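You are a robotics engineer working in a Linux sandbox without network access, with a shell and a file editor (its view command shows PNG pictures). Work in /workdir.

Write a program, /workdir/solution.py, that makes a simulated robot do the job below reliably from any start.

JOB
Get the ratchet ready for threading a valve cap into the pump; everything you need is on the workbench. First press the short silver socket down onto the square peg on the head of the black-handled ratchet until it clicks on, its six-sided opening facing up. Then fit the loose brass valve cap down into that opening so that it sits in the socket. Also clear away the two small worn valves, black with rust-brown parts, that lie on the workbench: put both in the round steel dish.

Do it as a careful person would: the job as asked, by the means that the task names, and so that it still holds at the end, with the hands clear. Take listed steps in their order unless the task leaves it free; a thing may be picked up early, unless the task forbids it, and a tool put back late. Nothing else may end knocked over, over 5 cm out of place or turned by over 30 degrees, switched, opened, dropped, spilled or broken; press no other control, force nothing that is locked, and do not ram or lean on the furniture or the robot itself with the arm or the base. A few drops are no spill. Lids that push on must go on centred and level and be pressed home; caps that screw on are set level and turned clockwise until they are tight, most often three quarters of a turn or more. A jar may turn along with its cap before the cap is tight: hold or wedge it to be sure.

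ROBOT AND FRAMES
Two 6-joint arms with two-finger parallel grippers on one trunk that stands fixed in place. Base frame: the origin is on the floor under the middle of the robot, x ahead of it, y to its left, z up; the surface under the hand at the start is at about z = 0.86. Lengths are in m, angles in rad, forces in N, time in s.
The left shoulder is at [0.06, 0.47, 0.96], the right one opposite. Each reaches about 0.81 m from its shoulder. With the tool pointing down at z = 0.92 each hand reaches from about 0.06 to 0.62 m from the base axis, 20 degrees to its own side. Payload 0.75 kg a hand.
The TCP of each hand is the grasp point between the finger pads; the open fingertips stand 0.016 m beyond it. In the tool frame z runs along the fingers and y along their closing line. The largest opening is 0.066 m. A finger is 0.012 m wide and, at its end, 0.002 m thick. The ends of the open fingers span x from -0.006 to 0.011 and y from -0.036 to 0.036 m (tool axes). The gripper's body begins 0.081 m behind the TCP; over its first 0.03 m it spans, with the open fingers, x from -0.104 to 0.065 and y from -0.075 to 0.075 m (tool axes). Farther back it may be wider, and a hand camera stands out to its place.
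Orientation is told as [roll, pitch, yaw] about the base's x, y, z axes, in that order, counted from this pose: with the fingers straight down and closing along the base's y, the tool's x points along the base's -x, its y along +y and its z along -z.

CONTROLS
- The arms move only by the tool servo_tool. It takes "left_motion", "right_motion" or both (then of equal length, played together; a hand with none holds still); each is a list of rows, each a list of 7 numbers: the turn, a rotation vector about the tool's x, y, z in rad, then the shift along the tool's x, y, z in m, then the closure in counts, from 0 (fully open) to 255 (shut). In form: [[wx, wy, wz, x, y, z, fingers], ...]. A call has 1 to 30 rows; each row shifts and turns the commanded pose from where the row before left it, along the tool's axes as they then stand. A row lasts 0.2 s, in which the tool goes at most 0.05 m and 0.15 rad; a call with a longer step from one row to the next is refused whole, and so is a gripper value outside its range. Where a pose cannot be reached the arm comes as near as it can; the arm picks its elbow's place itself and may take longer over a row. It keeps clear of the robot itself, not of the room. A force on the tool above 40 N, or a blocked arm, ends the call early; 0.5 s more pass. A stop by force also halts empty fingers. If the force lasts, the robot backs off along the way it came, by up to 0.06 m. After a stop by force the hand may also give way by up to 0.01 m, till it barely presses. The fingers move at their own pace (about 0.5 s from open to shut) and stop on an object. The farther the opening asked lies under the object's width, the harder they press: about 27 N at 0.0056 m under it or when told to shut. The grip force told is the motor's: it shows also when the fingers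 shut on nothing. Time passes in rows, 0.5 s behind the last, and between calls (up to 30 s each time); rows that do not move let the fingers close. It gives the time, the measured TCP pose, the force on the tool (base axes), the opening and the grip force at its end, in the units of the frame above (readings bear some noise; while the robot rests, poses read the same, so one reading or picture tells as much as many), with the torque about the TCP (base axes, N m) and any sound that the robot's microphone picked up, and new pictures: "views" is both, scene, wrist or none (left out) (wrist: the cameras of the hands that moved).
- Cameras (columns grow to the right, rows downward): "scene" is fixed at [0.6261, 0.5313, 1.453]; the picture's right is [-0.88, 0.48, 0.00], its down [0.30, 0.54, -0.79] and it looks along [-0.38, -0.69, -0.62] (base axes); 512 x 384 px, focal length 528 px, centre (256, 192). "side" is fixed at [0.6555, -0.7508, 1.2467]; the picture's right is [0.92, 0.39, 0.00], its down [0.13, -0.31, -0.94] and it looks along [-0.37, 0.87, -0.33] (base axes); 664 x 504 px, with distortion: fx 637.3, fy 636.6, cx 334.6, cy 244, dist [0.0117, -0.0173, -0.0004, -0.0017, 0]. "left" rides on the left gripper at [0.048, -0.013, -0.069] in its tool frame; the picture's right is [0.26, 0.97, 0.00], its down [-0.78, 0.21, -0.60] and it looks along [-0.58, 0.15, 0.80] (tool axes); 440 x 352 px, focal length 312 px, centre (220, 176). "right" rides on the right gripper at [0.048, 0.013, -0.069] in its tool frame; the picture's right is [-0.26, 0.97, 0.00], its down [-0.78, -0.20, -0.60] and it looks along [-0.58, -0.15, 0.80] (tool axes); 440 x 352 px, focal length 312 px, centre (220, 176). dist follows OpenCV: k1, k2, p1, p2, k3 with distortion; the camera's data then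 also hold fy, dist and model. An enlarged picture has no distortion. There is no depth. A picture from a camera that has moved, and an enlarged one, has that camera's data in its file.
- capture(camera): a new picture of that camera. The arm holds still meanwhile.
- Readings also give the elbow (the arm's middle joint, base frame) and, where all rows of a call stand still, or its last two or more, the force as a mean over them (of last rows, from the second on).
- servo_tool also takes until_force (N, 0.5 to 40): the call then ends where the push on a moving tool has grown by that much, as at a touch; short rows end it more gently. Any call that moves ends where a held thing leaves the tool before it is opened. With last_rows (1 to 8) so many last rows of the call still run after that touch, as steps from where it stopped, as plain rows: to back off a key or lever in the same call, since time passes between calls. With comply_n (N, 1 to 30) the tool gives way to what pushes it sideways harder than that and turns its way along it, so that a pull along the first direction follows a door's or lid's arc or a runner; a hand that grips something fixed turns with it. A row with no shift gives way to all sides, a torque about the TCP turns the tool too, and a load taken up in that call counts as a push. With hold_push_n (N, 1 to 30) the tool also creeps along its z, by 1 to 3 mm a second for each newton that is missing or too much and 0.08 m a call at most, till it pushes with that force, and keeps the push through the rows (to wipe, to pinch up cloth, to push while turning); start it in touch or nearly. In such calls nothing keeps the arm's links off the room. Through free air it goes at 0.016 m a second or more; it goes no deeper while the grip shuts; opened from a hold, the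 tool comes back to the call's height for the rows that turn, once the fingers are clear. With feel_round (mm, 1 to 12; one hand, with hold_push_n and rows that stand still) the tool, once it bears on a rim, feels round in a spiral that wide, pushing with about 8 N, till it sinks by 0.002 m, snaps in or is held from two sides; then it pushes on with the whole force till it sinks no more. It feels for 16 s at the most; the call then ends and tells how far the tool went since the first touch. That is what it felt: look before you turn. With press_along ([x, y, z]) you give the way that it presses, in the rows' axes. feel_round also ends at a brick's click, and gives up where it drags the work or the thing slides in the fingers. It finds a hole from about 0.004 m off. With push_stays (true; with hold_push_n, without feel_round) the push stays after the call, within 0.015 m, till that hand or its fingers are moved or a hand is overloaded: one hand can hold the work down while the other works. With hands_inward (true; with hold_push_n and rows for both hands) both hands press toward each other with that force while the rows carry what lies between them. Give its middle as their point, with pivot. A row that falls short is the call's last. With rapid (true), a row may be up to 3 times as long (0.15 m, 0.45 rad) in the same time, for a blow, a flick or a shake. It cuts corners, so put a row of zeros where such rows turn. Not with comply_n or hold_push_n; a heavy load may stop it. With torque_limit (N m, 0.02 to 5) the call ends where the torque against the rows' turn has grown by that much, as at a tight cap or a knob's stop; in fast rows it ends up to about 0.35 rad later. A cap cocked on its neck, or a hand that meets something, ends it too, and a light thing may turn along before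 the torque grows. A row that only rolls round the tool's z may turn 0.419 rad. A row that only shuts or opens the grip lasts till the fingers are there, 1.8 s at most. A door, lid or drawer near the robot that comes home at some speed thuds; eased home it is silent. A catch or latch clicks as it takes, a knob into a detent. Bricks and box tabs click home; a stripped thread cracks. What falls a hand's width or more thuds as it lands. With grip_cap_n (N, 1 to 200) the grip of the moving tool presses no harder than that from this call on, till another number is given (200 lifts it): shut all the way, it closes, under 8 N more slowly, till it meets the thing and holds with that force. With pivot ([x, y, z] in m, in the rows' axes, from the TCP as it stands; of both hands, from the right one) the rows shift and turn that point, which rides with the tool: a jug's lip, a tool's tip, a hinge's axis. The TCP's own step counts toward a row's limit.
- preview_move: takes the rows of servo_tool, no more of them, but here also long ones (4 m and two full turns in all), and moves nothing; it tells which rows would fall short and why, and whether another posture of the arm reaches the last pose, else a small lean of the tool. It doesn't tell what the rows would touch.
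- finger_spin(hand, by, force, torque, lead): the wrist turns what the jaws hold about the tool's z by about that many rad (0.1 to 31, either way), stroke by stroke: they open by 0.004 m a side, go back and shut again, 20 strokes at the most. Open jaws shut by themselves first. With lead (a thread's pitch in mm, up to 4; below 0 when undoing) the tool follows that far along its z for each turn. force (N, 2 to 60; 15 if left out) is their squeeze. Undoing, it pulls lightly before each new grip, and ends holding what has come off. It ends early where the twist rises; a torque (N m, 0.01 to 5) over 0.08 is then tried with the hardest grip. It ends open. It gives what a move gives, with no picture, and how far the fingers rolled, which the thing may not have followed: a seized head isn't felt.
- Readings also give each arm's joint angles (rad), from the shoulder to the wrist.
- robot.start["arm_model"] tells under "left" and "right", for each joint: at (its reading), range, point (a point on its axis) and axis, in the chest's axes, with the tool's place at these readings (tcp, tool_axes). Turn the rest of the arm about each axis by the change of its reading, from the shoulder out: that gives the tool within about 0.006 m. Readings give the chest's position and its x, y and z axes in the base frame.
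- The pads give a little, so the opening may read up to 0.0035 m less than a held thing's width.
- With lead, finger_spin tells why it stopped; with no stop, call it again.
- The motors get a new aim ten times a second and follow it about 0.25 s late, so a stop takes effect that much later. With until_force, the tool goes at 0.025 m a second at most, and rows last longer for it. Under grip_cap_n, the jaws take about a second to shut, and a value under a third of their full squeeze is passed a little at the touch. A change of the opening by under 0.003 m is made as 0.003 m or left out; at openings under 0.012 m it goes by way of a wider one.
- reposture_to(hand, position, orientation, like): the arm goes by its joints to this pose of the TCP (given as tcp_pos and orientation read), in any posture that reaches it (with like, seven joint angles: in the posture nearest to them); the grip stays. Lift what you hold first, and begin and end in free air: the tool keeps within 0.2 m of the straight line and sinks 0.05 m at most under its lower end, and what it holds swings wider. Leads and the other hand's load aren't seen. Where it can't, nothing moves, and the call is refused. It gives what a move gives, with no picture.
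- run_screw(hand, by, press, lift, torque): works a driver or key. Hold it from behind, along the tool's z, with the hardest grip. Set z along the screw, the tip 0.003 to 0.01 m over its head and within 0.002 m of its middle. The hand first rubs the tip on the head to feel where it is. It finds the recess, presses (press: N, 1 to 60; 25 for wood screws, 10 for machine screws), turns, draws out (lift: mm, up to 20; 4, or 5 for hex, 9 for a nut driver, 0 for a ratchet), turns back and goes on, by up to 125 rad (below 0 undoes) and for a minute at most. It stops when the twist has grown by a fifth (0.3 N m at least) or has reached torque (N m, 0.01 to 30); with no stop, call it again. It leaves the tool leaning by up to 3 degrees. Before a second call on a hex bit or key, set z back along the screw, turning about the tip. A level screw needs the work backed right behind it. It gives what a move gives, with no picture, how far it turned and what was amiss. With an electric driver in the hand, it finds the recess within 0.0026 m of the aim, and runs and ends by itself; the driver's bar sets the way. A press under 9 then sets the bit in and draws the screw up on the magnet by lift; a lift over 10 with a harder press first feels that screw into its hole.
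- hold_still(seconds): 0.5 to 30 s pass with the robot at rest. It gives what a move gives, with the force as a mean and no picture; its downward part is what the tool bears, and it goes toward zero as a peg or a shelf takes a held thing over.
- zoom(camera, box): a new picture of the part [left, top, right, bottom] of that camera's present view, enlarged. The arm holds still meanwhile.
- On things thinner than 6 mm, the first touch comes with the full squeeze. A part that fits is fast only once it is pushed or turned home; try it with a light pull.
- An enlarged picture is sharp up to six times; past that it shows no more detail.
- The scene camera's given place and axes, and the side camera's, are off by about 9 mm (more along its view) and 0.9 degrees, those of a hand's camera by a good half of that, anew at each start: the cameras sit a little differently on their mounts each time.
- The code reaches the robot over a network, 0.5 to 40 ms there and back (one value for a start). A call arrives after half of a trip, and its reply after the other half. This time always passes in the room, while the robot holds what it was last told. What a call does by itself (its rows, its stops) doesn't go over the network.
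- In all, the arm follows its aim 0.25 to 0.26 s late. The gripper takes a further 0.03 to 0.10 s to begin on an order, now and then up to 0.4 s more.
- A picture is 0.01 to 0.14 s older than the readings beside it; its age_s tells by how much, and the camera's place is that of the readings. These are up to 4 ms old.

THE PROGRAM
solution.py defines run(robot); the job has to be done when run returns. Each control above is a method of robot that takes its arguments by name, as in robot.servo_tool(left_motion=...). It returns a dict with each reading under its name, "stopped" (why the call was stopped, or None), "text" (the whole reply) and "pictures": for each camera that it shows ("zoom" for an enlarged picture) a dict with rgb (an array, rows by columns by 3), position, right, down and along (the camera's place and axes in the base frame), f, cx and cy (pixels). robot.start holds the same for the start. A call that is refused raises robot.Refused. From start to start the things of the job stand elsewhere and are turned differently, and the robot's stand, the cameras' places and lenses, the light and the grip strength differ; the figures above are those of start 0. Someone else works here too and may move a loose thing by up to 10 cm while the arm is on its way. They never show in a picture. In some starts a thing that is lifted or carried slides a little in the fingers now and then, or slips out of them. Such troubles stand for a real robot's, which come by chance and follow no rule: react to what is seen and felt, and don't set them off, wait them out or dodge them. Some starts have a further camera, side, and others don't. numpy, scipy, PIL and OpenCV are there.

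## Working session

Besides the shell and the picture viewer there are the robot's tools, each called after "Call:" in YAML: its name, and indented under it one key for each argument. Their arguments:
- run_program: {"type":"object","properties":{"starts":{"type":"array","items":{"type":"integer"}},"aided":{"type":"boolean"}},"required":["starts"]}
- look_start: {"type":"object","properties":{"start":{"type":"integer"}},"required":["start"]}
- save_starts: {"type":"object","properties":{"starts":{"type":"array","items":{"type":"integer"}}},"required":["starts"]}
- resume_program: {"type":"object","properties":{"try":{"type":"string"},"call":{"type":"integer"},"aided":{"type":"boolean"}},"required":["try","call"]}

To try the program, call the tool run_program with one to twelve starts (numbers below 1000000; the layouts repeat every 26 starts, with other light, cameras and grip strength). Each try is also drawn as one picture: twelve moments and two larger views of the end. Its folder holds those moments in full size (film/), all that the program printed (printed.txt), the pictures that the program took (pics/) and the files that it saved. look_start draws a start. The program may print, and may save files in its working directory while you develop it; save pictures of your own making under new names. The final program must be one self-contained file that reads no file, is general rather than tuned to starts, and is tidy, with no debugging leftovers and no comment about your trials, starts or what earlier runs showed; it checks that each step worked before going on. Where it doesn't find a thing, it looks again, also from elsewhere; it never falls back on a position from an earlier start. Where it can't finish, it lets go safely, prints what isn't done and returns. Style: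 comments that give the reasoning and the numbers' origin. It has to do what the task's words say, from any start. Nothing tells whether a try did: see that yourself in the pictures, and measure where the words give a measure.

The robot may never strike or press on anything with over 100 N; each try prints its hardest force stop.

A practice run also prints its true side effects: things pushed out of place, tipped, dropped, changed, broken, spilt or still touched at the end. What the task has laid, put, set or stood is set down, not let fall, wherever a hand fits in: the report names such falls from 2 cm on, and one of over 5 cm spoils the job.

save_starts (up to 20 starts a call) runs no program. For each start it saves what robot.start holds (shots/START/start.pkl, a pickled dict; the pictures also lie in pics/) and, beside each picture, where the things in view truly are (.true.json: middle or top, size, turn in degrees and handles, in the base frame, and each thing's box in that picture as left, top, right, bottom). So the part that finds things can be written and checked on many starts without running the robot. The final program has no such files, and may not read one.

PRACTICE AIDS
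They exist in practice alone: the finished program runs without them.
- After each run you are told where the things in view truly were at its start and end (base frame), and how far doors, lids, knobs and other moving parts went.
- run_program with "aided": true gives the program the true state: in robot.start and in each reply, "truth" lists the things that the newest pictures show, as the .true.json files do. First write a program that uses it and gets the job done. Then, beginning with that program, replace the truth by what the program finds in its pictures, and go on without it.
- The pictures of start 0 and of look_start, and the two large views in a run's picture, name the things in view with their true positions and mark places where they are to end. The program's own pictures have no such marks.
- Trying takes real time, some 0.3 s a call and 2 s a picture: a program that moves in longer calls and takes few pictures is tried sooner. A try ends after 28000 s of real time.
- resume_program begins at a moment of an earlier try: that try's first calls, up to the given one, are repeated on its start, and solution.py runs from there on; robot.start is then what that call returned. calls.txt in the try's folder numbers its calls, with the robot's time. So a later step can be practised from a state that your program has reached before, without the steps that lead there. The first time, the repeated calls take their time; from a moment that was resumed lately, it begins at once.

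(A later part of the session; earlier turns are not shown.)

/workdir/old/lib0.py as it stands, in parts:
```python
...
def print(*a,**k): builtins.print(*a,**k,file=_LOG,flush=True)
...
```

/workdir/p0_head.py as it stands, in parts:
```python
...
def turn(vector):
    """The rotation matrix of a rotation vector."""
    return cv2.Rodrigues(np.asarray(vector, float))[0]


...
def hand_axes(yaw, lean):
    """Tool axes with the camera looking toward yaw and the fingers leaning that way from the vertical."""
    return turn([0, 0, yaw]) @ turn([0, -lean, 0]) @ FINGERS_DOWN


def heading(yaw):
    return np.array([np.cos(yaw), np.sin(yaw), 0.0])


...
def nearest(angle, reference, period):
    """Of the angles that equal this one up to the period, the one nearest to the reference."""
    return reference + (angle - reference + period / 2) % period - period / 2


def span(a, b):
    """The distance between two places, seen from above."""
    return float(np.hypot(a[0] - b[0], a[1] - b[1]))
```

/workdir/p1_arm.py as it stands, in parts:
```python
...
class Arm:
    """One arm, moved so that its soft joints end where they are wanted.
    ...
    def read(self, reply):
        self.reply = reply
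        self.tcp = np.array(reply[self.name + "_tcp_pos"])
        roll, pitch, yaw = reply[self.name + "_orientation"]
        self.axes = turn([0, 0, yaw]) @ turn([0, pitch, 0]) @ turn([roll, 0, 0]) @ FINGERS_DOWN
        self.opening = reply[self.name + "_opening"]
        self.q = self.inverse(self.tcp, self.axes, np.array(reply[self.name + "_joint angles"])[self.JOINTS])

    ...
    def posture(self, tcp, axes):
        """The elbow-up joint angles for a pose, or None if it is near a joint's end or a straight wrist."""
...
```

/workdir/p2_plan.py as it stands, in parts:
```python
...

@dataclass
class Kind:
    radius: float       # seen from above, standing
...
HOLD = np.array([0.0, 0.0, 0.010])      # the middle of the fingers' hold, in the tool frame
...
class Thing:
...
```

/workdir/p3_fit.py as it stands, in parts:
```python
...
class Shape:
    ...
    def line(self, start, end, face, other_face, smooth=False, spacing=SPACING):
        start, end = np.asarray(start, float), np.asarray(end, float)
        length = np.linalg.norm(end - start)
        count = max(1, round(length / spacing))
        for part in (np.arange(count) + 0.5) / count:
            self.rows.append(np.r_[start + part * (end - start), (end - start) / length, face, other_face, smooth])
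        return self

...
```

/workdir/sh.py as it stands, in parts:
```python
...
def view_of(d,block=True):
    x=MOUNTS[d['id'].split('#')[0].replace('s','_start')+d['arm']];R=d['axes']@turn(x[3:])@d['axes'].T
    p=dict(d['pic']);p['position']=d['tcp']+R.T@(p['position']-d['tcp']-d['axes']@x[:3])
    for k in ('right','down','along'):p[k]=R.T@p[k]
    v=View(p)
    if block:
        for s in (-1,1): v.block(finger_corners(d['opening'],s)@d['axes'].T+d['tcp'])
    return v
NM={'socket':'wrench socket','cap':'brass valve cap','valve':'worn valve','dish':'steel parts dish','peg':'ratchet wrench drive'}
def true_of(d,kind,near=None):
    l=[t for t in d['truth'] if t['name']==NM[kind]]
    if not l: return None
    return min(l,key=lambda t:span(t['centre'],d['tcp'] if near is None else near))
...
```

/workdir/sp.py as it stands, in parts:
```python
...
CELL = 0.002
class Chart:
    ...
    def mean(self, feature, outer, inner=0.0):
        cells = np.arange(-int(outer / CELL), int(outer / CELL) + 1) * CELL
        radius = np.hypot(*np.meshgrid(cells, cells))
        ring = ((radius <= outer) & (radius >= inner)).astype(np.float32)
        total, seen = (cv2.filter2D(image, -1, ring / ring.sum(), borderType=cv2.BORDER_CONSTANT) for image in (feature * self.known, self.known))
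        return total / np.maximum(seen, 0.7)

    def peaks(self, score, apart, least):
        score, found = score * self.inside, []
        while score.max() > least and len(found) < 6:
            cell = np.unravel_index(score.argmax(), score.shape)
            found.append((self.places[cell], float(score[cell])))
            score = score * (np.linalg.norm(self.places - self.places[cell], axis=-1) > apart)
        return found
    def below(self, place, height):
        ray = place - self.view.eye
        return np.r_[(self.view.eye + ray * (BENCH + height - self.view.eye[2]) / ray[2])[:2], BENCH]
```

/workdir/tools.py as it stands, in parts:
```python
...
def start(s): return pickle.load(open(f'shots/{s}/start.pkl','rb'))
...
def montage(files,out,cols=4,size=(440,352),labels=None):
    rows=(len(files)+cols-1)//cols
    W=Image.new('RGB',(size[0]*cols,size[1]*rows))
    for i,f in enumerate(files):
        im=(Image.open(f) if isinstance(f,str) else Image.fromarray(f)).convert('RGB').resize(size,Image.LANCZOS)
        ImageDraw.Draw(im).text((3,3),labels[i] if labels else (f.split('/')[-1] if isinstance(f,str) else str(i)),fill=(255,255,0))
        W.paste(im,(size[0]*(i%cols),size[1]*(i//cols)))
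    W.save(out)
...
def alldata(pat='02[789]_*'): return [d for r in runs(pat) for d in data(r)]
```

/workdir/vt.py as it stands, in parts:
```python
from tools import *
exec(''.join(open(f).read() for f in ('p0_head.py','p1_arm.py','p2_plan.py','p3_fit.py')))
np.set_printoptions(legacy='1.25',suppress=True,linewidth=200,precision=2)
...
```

View /workdir/m.png

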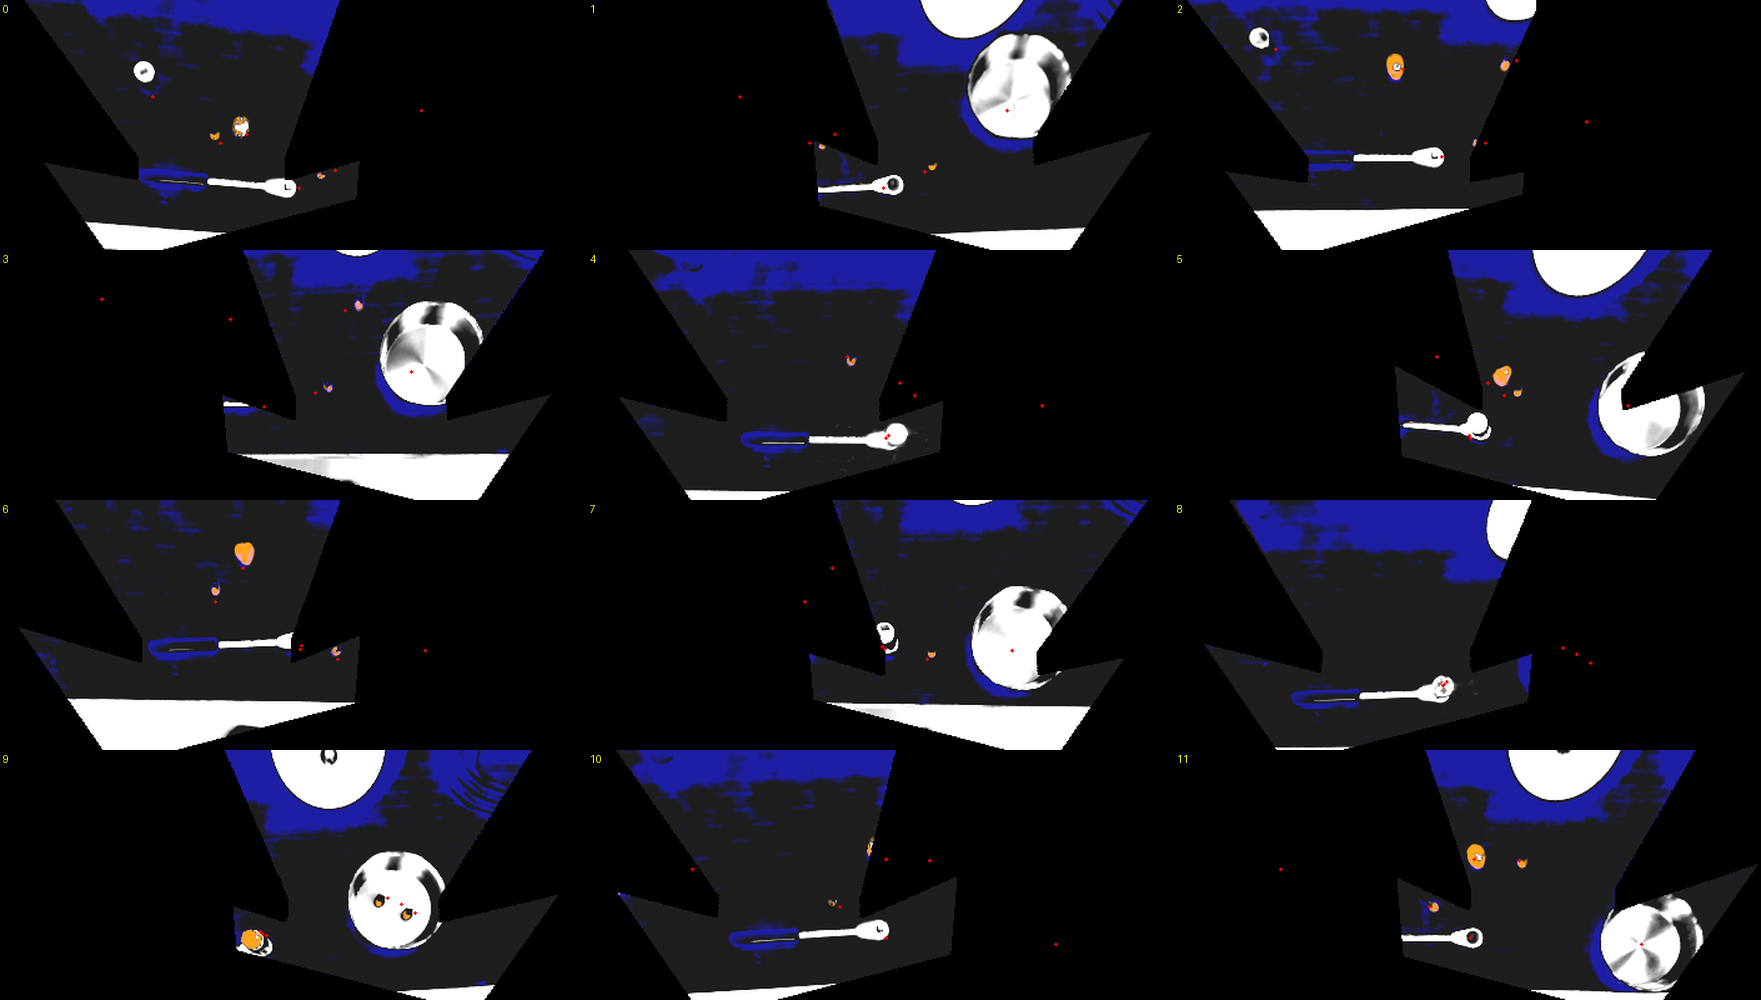

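View /workdir/start0/pics/000_scene.png

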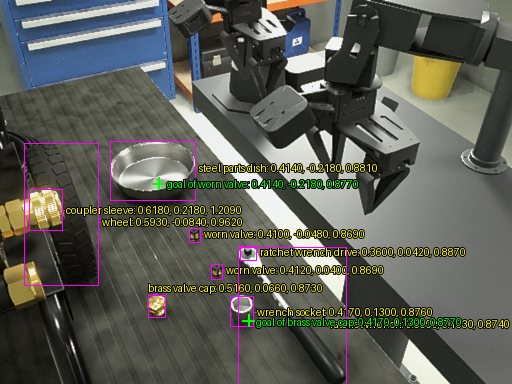

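```bash
cd /workdir && sed -i 's/^@dataclass\nclass Thing/XX/' p2_plan.py && python - <<'E'
s=open('p2_plan.py').read()
s=s.replace("@dataclass\nclass Thing","@dataclass(eq=False)\nclass Thing")
open('p2_plan.py','w').write(s)
E
cat >> sp.py <<'E'

    def ratchet(self):
        probes = [(0.0, 0.009, "bright", 1), (0.0, -0.009, "bright", 1), (-0.011, 0, "bright", 1), (0.02, 0.007, "bright", 1), (0.02, -0.007, "bright", 1)]
        probes += [(along, 0, "bright", 1) for along in np.arange(0.04, 0.125, 0.02)]
        probes += [(along, 0, "dark", 0.7) for along in np.arange(0.145, 0.22, 0.02)]
        probes += [(along, 0, "bright", -0.7) for along in np.arange(0.145, 0.22, 0.02)]
        probes += [(along, side, "bright", -1) for along in np.arange(0.05, 0.125, 0.025) for side in (-0.016, 0.016)]
        probes += [(-0.026 * np.cos(a), 0.026 * np.sin(a), "bright", -0.7) for a in np.radians([-90, -45, 0, 45, 90])]
        maps = {name: np.pad(cv2.GaussianBlur(getattr(self, name) * self.known, (0, 0), 1), 120) for name in ("bright", "dark")}
        cells = np.argwhere(self.inside & (self.mean(self.bright, 0.014) > 0.4) & (self.mean(self.bright, 0.04, 0.03) < 0.5))
        best = Thing("ratchet", np.zeros(3))
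        for yaw in np.radians(np.arange(0, 360, 3)) if len(cells) else ():
            score = 0
            for along, across, name, weight in probes:
                step = np.round((turn([0, 0, yaw]) @ [along, across, 0])[:2] / CELL).astype(int) + 120
                score = score + weight * maps[name][tuple((cells + step).T)] / 13
            if score.max() > best.score:
                best = Thing("ratchet", self.below(self.places[tuple(cells[score.argmax()])], 0.02), yaw, score=score.max())
        return best

    def dish(self):
        score = self.mean(self.bright, 0.07) - self.mean(self.bright, 0.1, 0.088)
        return [Thing("dish", self.below(p, 0.028), score=s) for p, s in self.peaks(score, 0.1, 0.3)]

    def parts(self, others):
        found = []
        whole = self.mean(np.ones_like(self.known), 0.016) > 0.99
        flat = self.places.reshape(-1, 3)
        lit = self.mean(np.maximum(self.brass, self.bright), 0.012)
        for place, score in self.peaks(self.mean(self.brass, 0.012), 0.02, 0.03):
            cell = tuple(np.round((place - self.places[0, 0])[:2] / CELL).astype(int))
            found.append((place, score, lit[cell], self.mean(self.dark, 0.012)[cell], self.mean(self.known*0+1,0.016)[cell],cv2.blur(self.known,(15,15))[cell]))
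        return found
E
cat > t_sv.py <<'E'
exec(open('vt.py').read());exec(open('sh.py').read());exec(open('sp.py').read())
import time
D=[d for d in alldata() if d['tag']=='survey'];t0=time.time();R=[];DI=[];PT={}
for d in D:
    c=Chart(view_of(d));r=c.ratchet();t=true_of(d,'peg');w=[u for u in d['truth'] if u['name']=='ratchet wrench']
    if r.score>0.25: R.append((r.score,span(r.foot,t['centre'])*1e3 if t else 999,np.degrees(nearest(r.yaw-np.radians(w[0]['yaw']+180),0,2*np.pi)) if w else 999))
    t=true_of(d,'dish')
    for x in c.dish(): DI.append((x.score,span(x.foot,t['centre'])*1e3 if t else 999))
    for p,*f in c.parts([]):
        l=[(span(p,t['centre']),t['name']+('_up' if t['centre'][2]>0.88 else '')) for t in d['truth'] if t['name'] in (NM['cap'],NM['valve'])]
        m=min(l,default=(9,''));PT.setdefault(m[1] if m[0]<0.05 else 'none',[]).append((m[0],*f,*p[:2]))
print((time.time()-t0)/len(D))
R=np.array(R)
for lo,hi in ((.25,.4),(.4,.5),(.5,.6),(.6,.7),(.7,.8),(.8,2)):
    k=(R[:,0]>=lo)&(R[:,0]<hi);print('ratchet',lo,k.sum(),np.sort(R[k,1])[-5:].round(),np.sort(abs(R[k,2]))[-5:].round())
R=np.array(DI)
for lo,hi in ((.3,.4),(.4,.5),(.5,.6),(.6,.7),(.7,2)):
    k=(R[:,0]>=lo)&(R[:,0]<hi);print('dish',lo,k.sum(),np.sort(R[k,1])[-8:].round())
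for k,v in PT.items():
    v=np.array(v);v=v[v[:,5]>0.9];print(k,len(v));print(np.percentile(v,[0,5,25,50,75,95,100],axis=0).T[[0,1,2,3,6,7]])
E
python t_sv.py
```

```text
0.19773076866802416
ratchet 0.25 19 [459. 463. 463. 466. 471.] [143. 144. 145. 145. 151.]
ratchet 0.4 22 [310. 322. 333. 333. 349.] [141. 164. 164. 168. 171.]
ratchet 0.5 38 [342. 349. 351. 355. 360.] [126. 175. 177. 177. 179.]
ratchet 0.6 37 [293. 306. 310. 311. 321.] [171. 171. 171. 173. 174.]
ratchet 0.7 3 [10. 13. 15.] [0. 3. 5.]
ratchet 0.8 30 [23. 24. 29. 29. 31.] [ 8.  9. 10. 10. 11.]
dish 0.3 47 [375. 376. 483. 483. 514. 580. 619. 620.]
dish 0.4 29 [260. 260. 261. 450. 451. 490. 499. 514.]
dish 0.5 23 [465. 467. 467. 545. 547. 610. 610. 610.]
dish 0.6 32 [496. 606. 606. 612. 679. 679. 717. 719.]
dish 0.7 67 [180. 180. 181. 237. 238. 298. 299. 612.]
none 145
[[ 0.05  0.18  0.26  0.33  0.4   0.46  0.47]
 [ 0.03  0.04  0.06  0.14  0.32  0.68  1.  ]
 [ 0.03  0.04  0.08  0.26  0.52  0.79  1.  ]
 [-0.    0.14  0.24  0.36  0.45  0.66  0.76]
 [ 0.35  0.39  0.41  0.46  0.48  0.54  0.56]
 [-0.06  0.36  0.4   0.41  0.42  0.44  0.44]]
worn valve 88
[[ 0.    0.01  0.01  0.02  0.02  0.04  0.04]
 [ 0.03  0.03  0.1   0.22  0.29  0.35  0.41]
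 [ 0.03  0.03  0.11  0.22  0.29  0.35  0.41]
 [ 0.    0.01  0.05  0.12  0.25  0.45  0.48]
 [ 0.29  0.32  0.36  0.39  0.45  0.5   0.54]
 [-0.13 -0.11 -0.08 -0.05  0.06  0.13  0.14]]
brass valve cap 132
[[ 0.    0.01  0.01  0.02  0.03  0.04  0.05]
 [ 0.04  0.06  0.14  0.23  0.58  0.89  1.  ]
 [ 0.04  0.07  0.16  0.28  0.78  0.96  1.  ]
 [-0.    0.    0.01  0.04  0.1   0.32  0.38]
 [ 0.34  0.36  0.39  0.43  0.47  0.54  0.57]
 [-0.07 -0.05  0.07  0.14  0.21  0.25  0.3 ]]
brass valve cap_up 26
[[ 0.    0.    0.02  0.02  0.03  0.04  0.05]
 [ 0.03  0.06  0.1   0.15  0.26  0.83  0.98]
 [ 0.12  0.15  0.48  0.61  0.78  0.96  0.99]
 [-0.   -0.    0.    0.    0.01  0.06  0.08]
 [ 0.3   0.3   0.32  0.33  0.36  0.4   0.41]
 [-0.07 -0.06 -0.01  0.01  0.05  0.07  0.08]]
worn valve_up 31
[[ 0.    0.    0.01  0.02  0.03  0.03  0.03]
 [ 0.03  0.04  0.06  0.14  0.24  0.34  0.48]
 [ 0.3   0.33  0.49  0.63  0.77  0.86  0.93]
 [-0.    0.    0.01  0.03  0.1   0.28  0.31]
 [ 0.29  0.31  0.34  0.39  0.43  0.45  0.49]
 [-0.3  -0.3  -0.27 -0.24 -0.2  -0.17 -0.16]]
```

```bash
cd /workdir && cat > t_sv2.py <<'E'
exec(open('vt.py').read());exec(open('sh.py').read());exec(open('sp.py').read())
D=[d for d in alldata() if d['tag']=='survey']
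ims=[];lab=[]
for i in (0,1,12,13,24,25,36,37,60,61,88,89,112,113,140):
    d=D[i];v=view_of(d);c=Chart(v)
    im=(np.dstack([np.maximum(c.brass,c.bright),np.maximum(c.brass*.6,c.bright),np.maximum(c.bright,c.dark*.6)])*225+30)*c.known[...,None]
    im=im.astype(np.uint8).copy()
    def P(p): return tuple(((p-c.places[0,0])[1::-1]/CELL).round().astype(int).tolist())
    r=c.ratchet()
    if r.score>.4: cv2.line(im,P(r.foot),P(r.foot+.22*heading(r.yaw)),(0,255,0));cv2.circle(im,P(r.foot),4,(0,255,0))
    ds=c.dish()
    for x in ds: cv2.circle(im,P(x.foot),37,(255,0,255))
    for p,*f in c.parts([]): cv2.circle(im,P(p),7,(255,0,0))
    ims.append(im[::-1,::-1]);lab.append('%s r%.2f d%s'%(d['id'],r.score,np.round([x.score for x in ds],2)))
montage(ims,'m.png',3,(587,250),lab)
E
python t_sv2.py
```

```text
(no output)
```

View /workdir/m.png

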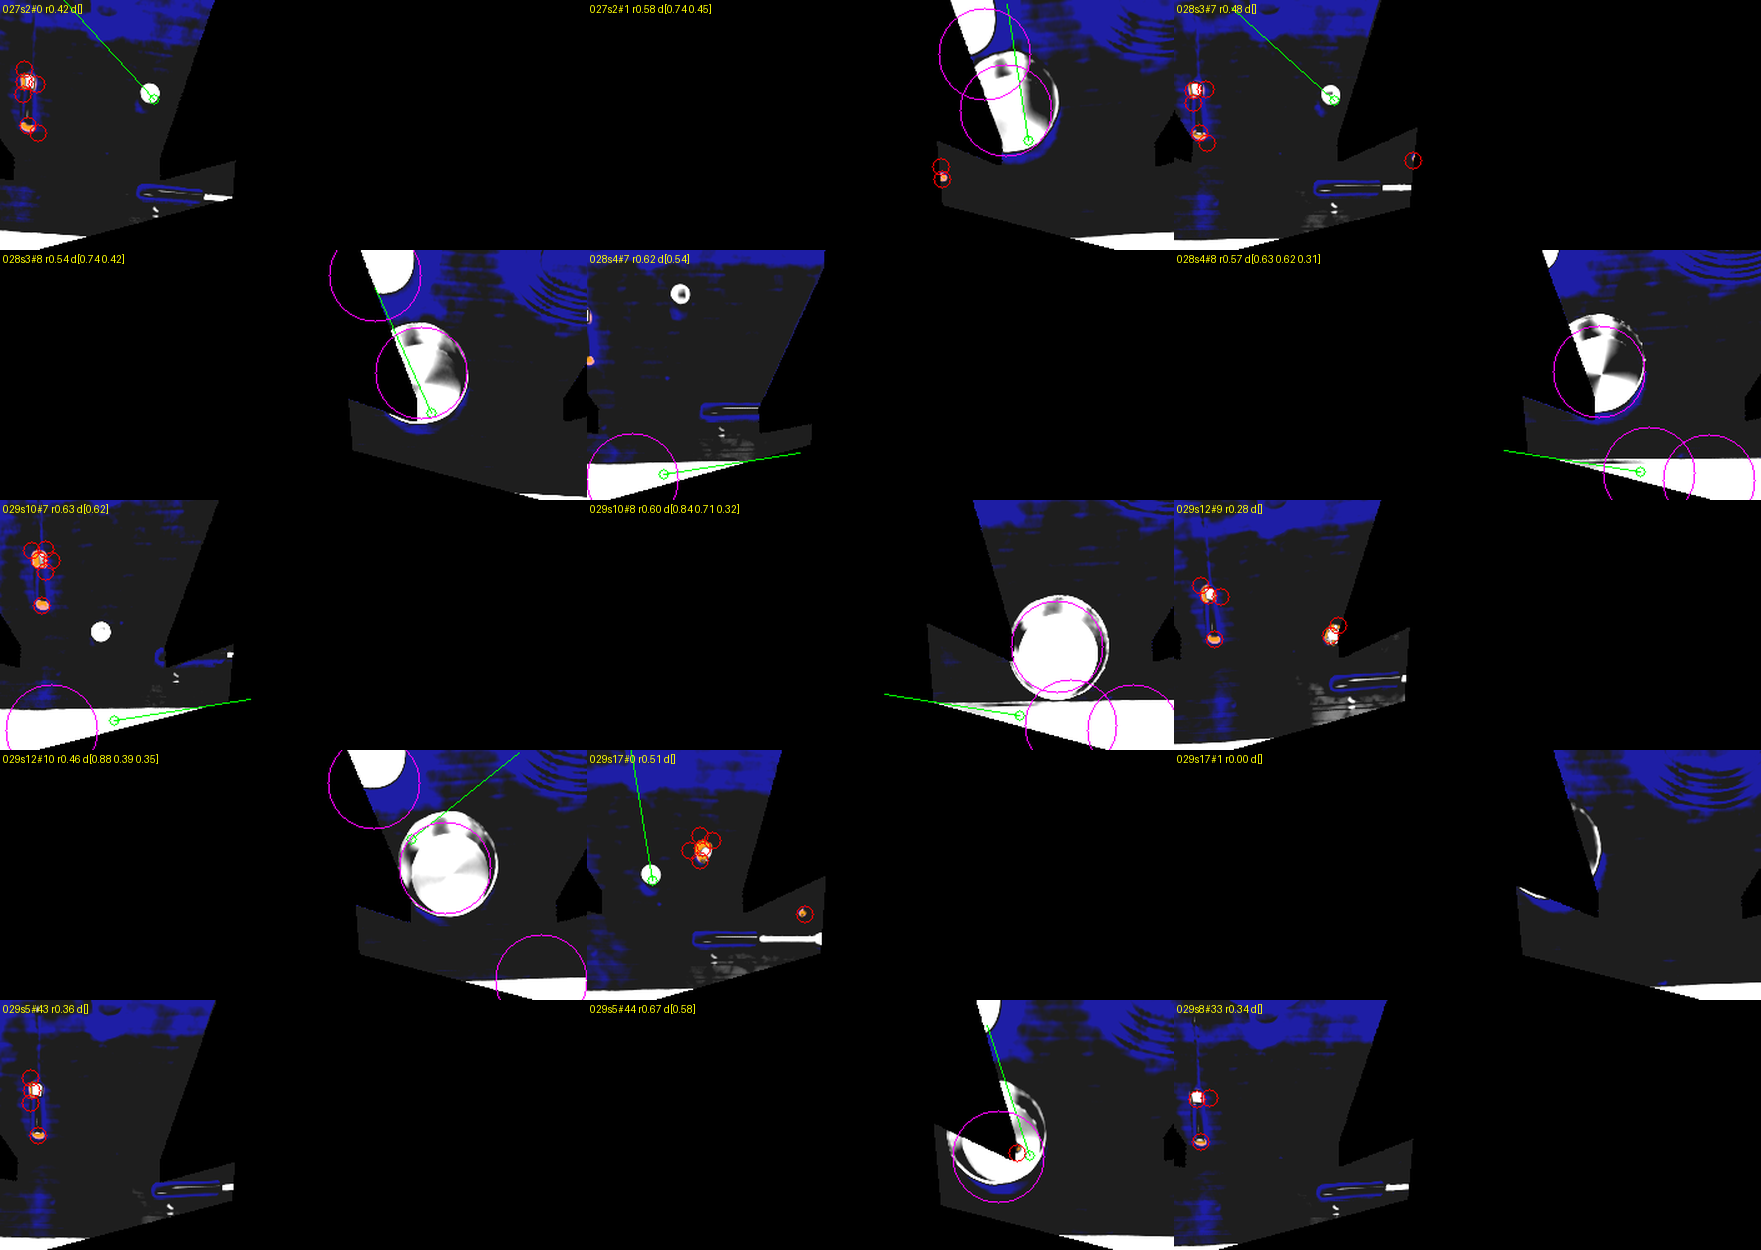

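```bash
cd /workdir && cat > t_r.py <<'E'
exec(open('vt.py').read())
class R: start=start(0)
a=Arm(R,'left');print(a.ranges.T)
for lean,z in ((48,.872),(40,.872),(-30,.875),(-40,.875),(40,.92),(-33,.92)):
    print('lean',lean)
    for x in (0.3,0.38,0.46):
        row=''
        for y in (-0.08,0.0,0.1,0.2,0.3):
            h=np.array([x,y,z]);s=''
            for yaw in range(-180,180,15):
                A=hand_axes(np.radians(yaw),np.radians(lean));q=a.posture(h-A@HOLD,A)
                s+='.' if q is None else '#'
            row+=s+' '
        print(x,row)
E
python t_r.py
```

```text
[[-3.05 -1.82  0.03 -3.05 -1.83 -3.05]
 [ 3.05  1.22  3.11  3.05  2.2   3.05]]
lean 48
0.3 ...####..####........... .######..######......... #######...########.....# #######....#########..## #######......########..# 
0.38 ....####.####........... ...#####..#####......... .#######...######....... ########....########...# #########....#########.. 
0.46 ......######............ .....###..####.......... ...######..#####........ ..#######...######...... .########....########... 
lean 40
0.3 ...##########........... .#######.######......... ########..##########.### ########..##########..## ########.....########..# 
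0.38 .....########........... ...############......... .#######..########...... #########..##########..# ##########..##########.. 
0.46 ......#####............. .....#########.......... ...######.######........ .########..########..... ##########..##########.. 
lean -30
0.3 #..............######### ####.........#######.### ####################.### ######################## #####################..# 
0.38 .................###.### ###............#####.### #######.....############ ######################## ######################.# 
0.46 .....................#.. #................####.## ####...........######.## ########....############ ######################## 
lean -40
0.3 #..............######### ###..........#######.### ####################..## ####################..## .###################.... 
0.38 .................###.### ###............######### ######.......#######..## #####################..# ######################.. 
0.46 ..................#####. ##...............####### ####...........######.## #######......########..# ######################.. 
lean 40
0.3 ...##########........... .##############......... ########.##########...## #########.##########..## ########....#########..# 
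0.38 .....#######............ ...###########.......... .################....... #########.###########..# ##########.###########.. 
0.46 .......####............. .....#########.......... ...#############........ ..#################..... #####################... 
lean -33
0.3 #..............######### ###..........#######.### ####################.### ######################## ######################## 
0.38 .................###.### ##.............#####.### ######.......########### ######################## ######################.# 
0.46 .....................#.. #................####.## ####...........######.## #######......########### ######################## 
```

```bash
cd /workdir && for r in runs/029_start{6,9,12,17,10}; do echo $r; grep -E "TRY|press|SETBACK" $r/log.txt | cut -c1-130; done; cat > t_a.py <<'E'
exec(open('vt.py').read())
D=alldata()
P=np.array([d['axes'].T@(d['pic']['position']-d['tcp']) for d in D if d['arm']=='left']);print(np.percentile(P*1e3,[0,5,50,95,100],axis=0))
L=[d for d in D if d['tag']=='after_try']
ims=[];lab=[]
for d in L[3:35]:
    s=[t for t in d['truth'] if t['name']=='wrench socket'][0];p=[t for t in d['truth'] if t['name']=='ratchet wrench drive']
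    ims.append(d['pic']['rgb'][0:200,120:340]);lab.append(d['id']+'\n'+str(((np.array(s['centre'])-p[0]['centre']-[0,0,.0215])*1e3).round() if p else ''))
montage(ims,'m.png',8,(220,200),lab)
E
python t_a.py
```

```text
runs/029_start6
TRY 0 depth 4.1 true z 0.5 rel [-1.  1.] relyaw 29.6 tilt 2 drive 1.9 drag [ 6. -5.  0.]
TRY 1 depth -5.2 true z -6.5 rel [ -4. -15.] relyaw -30.4 tilt 4 drive 1.9 drag [9. 8. 0.]
     press along 4.5 across -5.3 z -8.9 [-9.1, 16.3, 0.2] False
     press along 4.6 across -5.3 z -9.0 [-9.7, 14.3, 4.5] False
     press along 4.6 across -5.2 z -9.0 [-1.4, -1.3, 14.1] False
     press along 4.7 across -5.1 z -9.0 [-9.6, 12.2, 12.6] False
     press along 4.7 across -5.0 z -9.0 [-0.9, -2.2, 21.4] False
     press along 4.2 across -5.2 z -9.4 [-0.7, -3.9, 24.7] False
     press along 4.0 across -5.2 z -9.6 [6.1, -20.6, 34.3] False
SETBACK stopped in row 1 (left hand): the force on the tool passed its limit at 40 N (the readings are from after the stop); the c
runs/029_start9
SETBACK moved [array([0.4319, 0.2651, 0.9303])] 18.7
TRY 0 depth 0.5 true z 0.5 rel [-1. -1.] relyaw 27.4 tilt 3 drive 1.1 drag [ 3. -2.  0.]
TRY 1 depth 0.6 true z 0.5 rel [-2.  1.] relyaw -31.6 tilt 1 drive 1.0 drag [ 4. -4.  0.]
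TRY 2 depth 1.0 true z 1.5 rel [ 1. -3.] relyaw -2.2 tilt 12 drive 0.6 drag [5. 0. 0.]
TRY 3 depth 1.7 true z 1.5 rel [ 1. -2.] relyaw 27.6 tilt 13 drive 1.0 drag [ 2. -2.  0.]
TRY 4 depth 4.1 true z 1.5 rel [-3. -5.] relyaw -32.1 tilt 12 drive 0.7 drag [5. 1. 0.]
TRY 5 depth -3.7 true z -2.5 rel [ 1. -3.] relyaw 0.6 tilt 15 drive -2.7 drag [1. 0. 0.]
runs/029_start12
SETBACK stopped in row 3 (left hand): the held thing left the tool; the commanded pose is now the measured one [array([0.4522, 0.0
SETBACK moved [array([0.443 , 0.0846, 0.932 ])] 48.3
TRY 0 depth 0.1 true z 0.5 rel [-1. -1.] relyaw 28.4 tilt 4 drive 1.1 drag [ 3. -3.  0.]
TRY 1 depth 0.7 true z 0.5 rel [-1.  0.] relyaw -31.5 tilt 3 drive 0.9 drag [ 4. -3.  0.]
TRY 2 depth -2.6 true z -1.5 rel [ 1. -4.] relyaw -2.5 tilt 11 drive 0.0 drag [ 0. -1.  0.]
TRY 3 depth 0.9 true z 1.5 rel [ 0. -3.] relyaw 27.4 tilt 13 drive 1.1 drag [ 3. -1.  0.]
TRY 4 depth 0.7 true z 1.5 rel [ 0. -6.] relyaw -31.5 tilt 12 drive 0.9 drag [3. 3. 0.]
TRY 5 depth -5.2 true z -3.5 rel [ 1. -3.] relyaw -0.4 tilt 12 drive -1.1 drag [2. 0. 0.]
     press along 4.5 across -0.2 z -5.3 [-10.0, 15.7, 3.5] False
     press along 3.9 across -0.8 z -5.9 [-4.5, 8.8, 11.0] False
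     press along 3.4 across -1.4 z -6.7 [1.2, 0.4, 17.8] False
     press along 3.2 across -1.3 z -9.1 [-1.8, 3.4, 17.3] False
     press along 1.5 across -0.1 z -17.2 [4.4, -5.6, 18.9] True
runs/029_start17
TRY 0 depth -0.0 true z -0.5 rel [ 2. -2.] relyaw -31.4 tilt 6 drive 0.9 drag [ 4. -3.  0.]
TRY 1 depth -6.2 true z -6.5 rel [2. 0.] relyaw -1.4 tilt 9 drive 1.0 drag [ 4. -1.  0.]
     press along 3.4 across 2.7 z -6.3 [-7.5, 15.1, 5.2] False
     press along 3.3 across 2.7 z -6.4 [-8.1, 13.7, 9.9] False
     press along 3.6 across 3.0 z -7.9 [-7.1, 12.4, 10.5] False
     press along 3.7 across 3.0 z -8.0 [0.1, -2.3, 20.1] False
     press along 3.6 across 3.1 z -7.9 [-1.5, 2.0, 21.2] False
     press along 3.2 across 2.7 z -8.7 [2.2, -5.0, 27.0] True
SETBACK stopped in row 8 (right hand): the held thing left the tool; the commanded pose is now the measured one [array([ 0.4204, -
runs/029_start10
SETBACK moved [array([0.4515, 0.2598, 0.931 ])] 19.2
TRY 0 depth -8.0 true z -7.5 rel [0. 0.] relyaw -0.4 tilt 1 drive 0.9 drag [ 3. -1.  0.]
     press along 3.5 across 1.7 z -9.3 [-5.7, 7.6, 2.7] False
     press along 3.6 across 1.8 z -9.4 [-1.5, -1.0, 9.5] False
     press along 3.6 across 1.8 z -9.8 [0.5, -1.9, 13.1] False
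     press along 3.7 across 1.6 z -9.8 [2.8, -6.2, 19.2] False
     press along 3.4 across 1.7 z -10.1 [-5.3, 6.7, 15.1] False
     press along 3.3 across 1.4 z -11.4 [3.0, -6.1, 23.7] True
[[ 46.85 -13.82 -70.01]
 [ 47.2  -13.28 -69.66]
 [ 47.91 -12.61 -69.26]
 [ 48.47 -11.94 -68.8 ]
 [ 48.8  -11.6  -68.38]]
```

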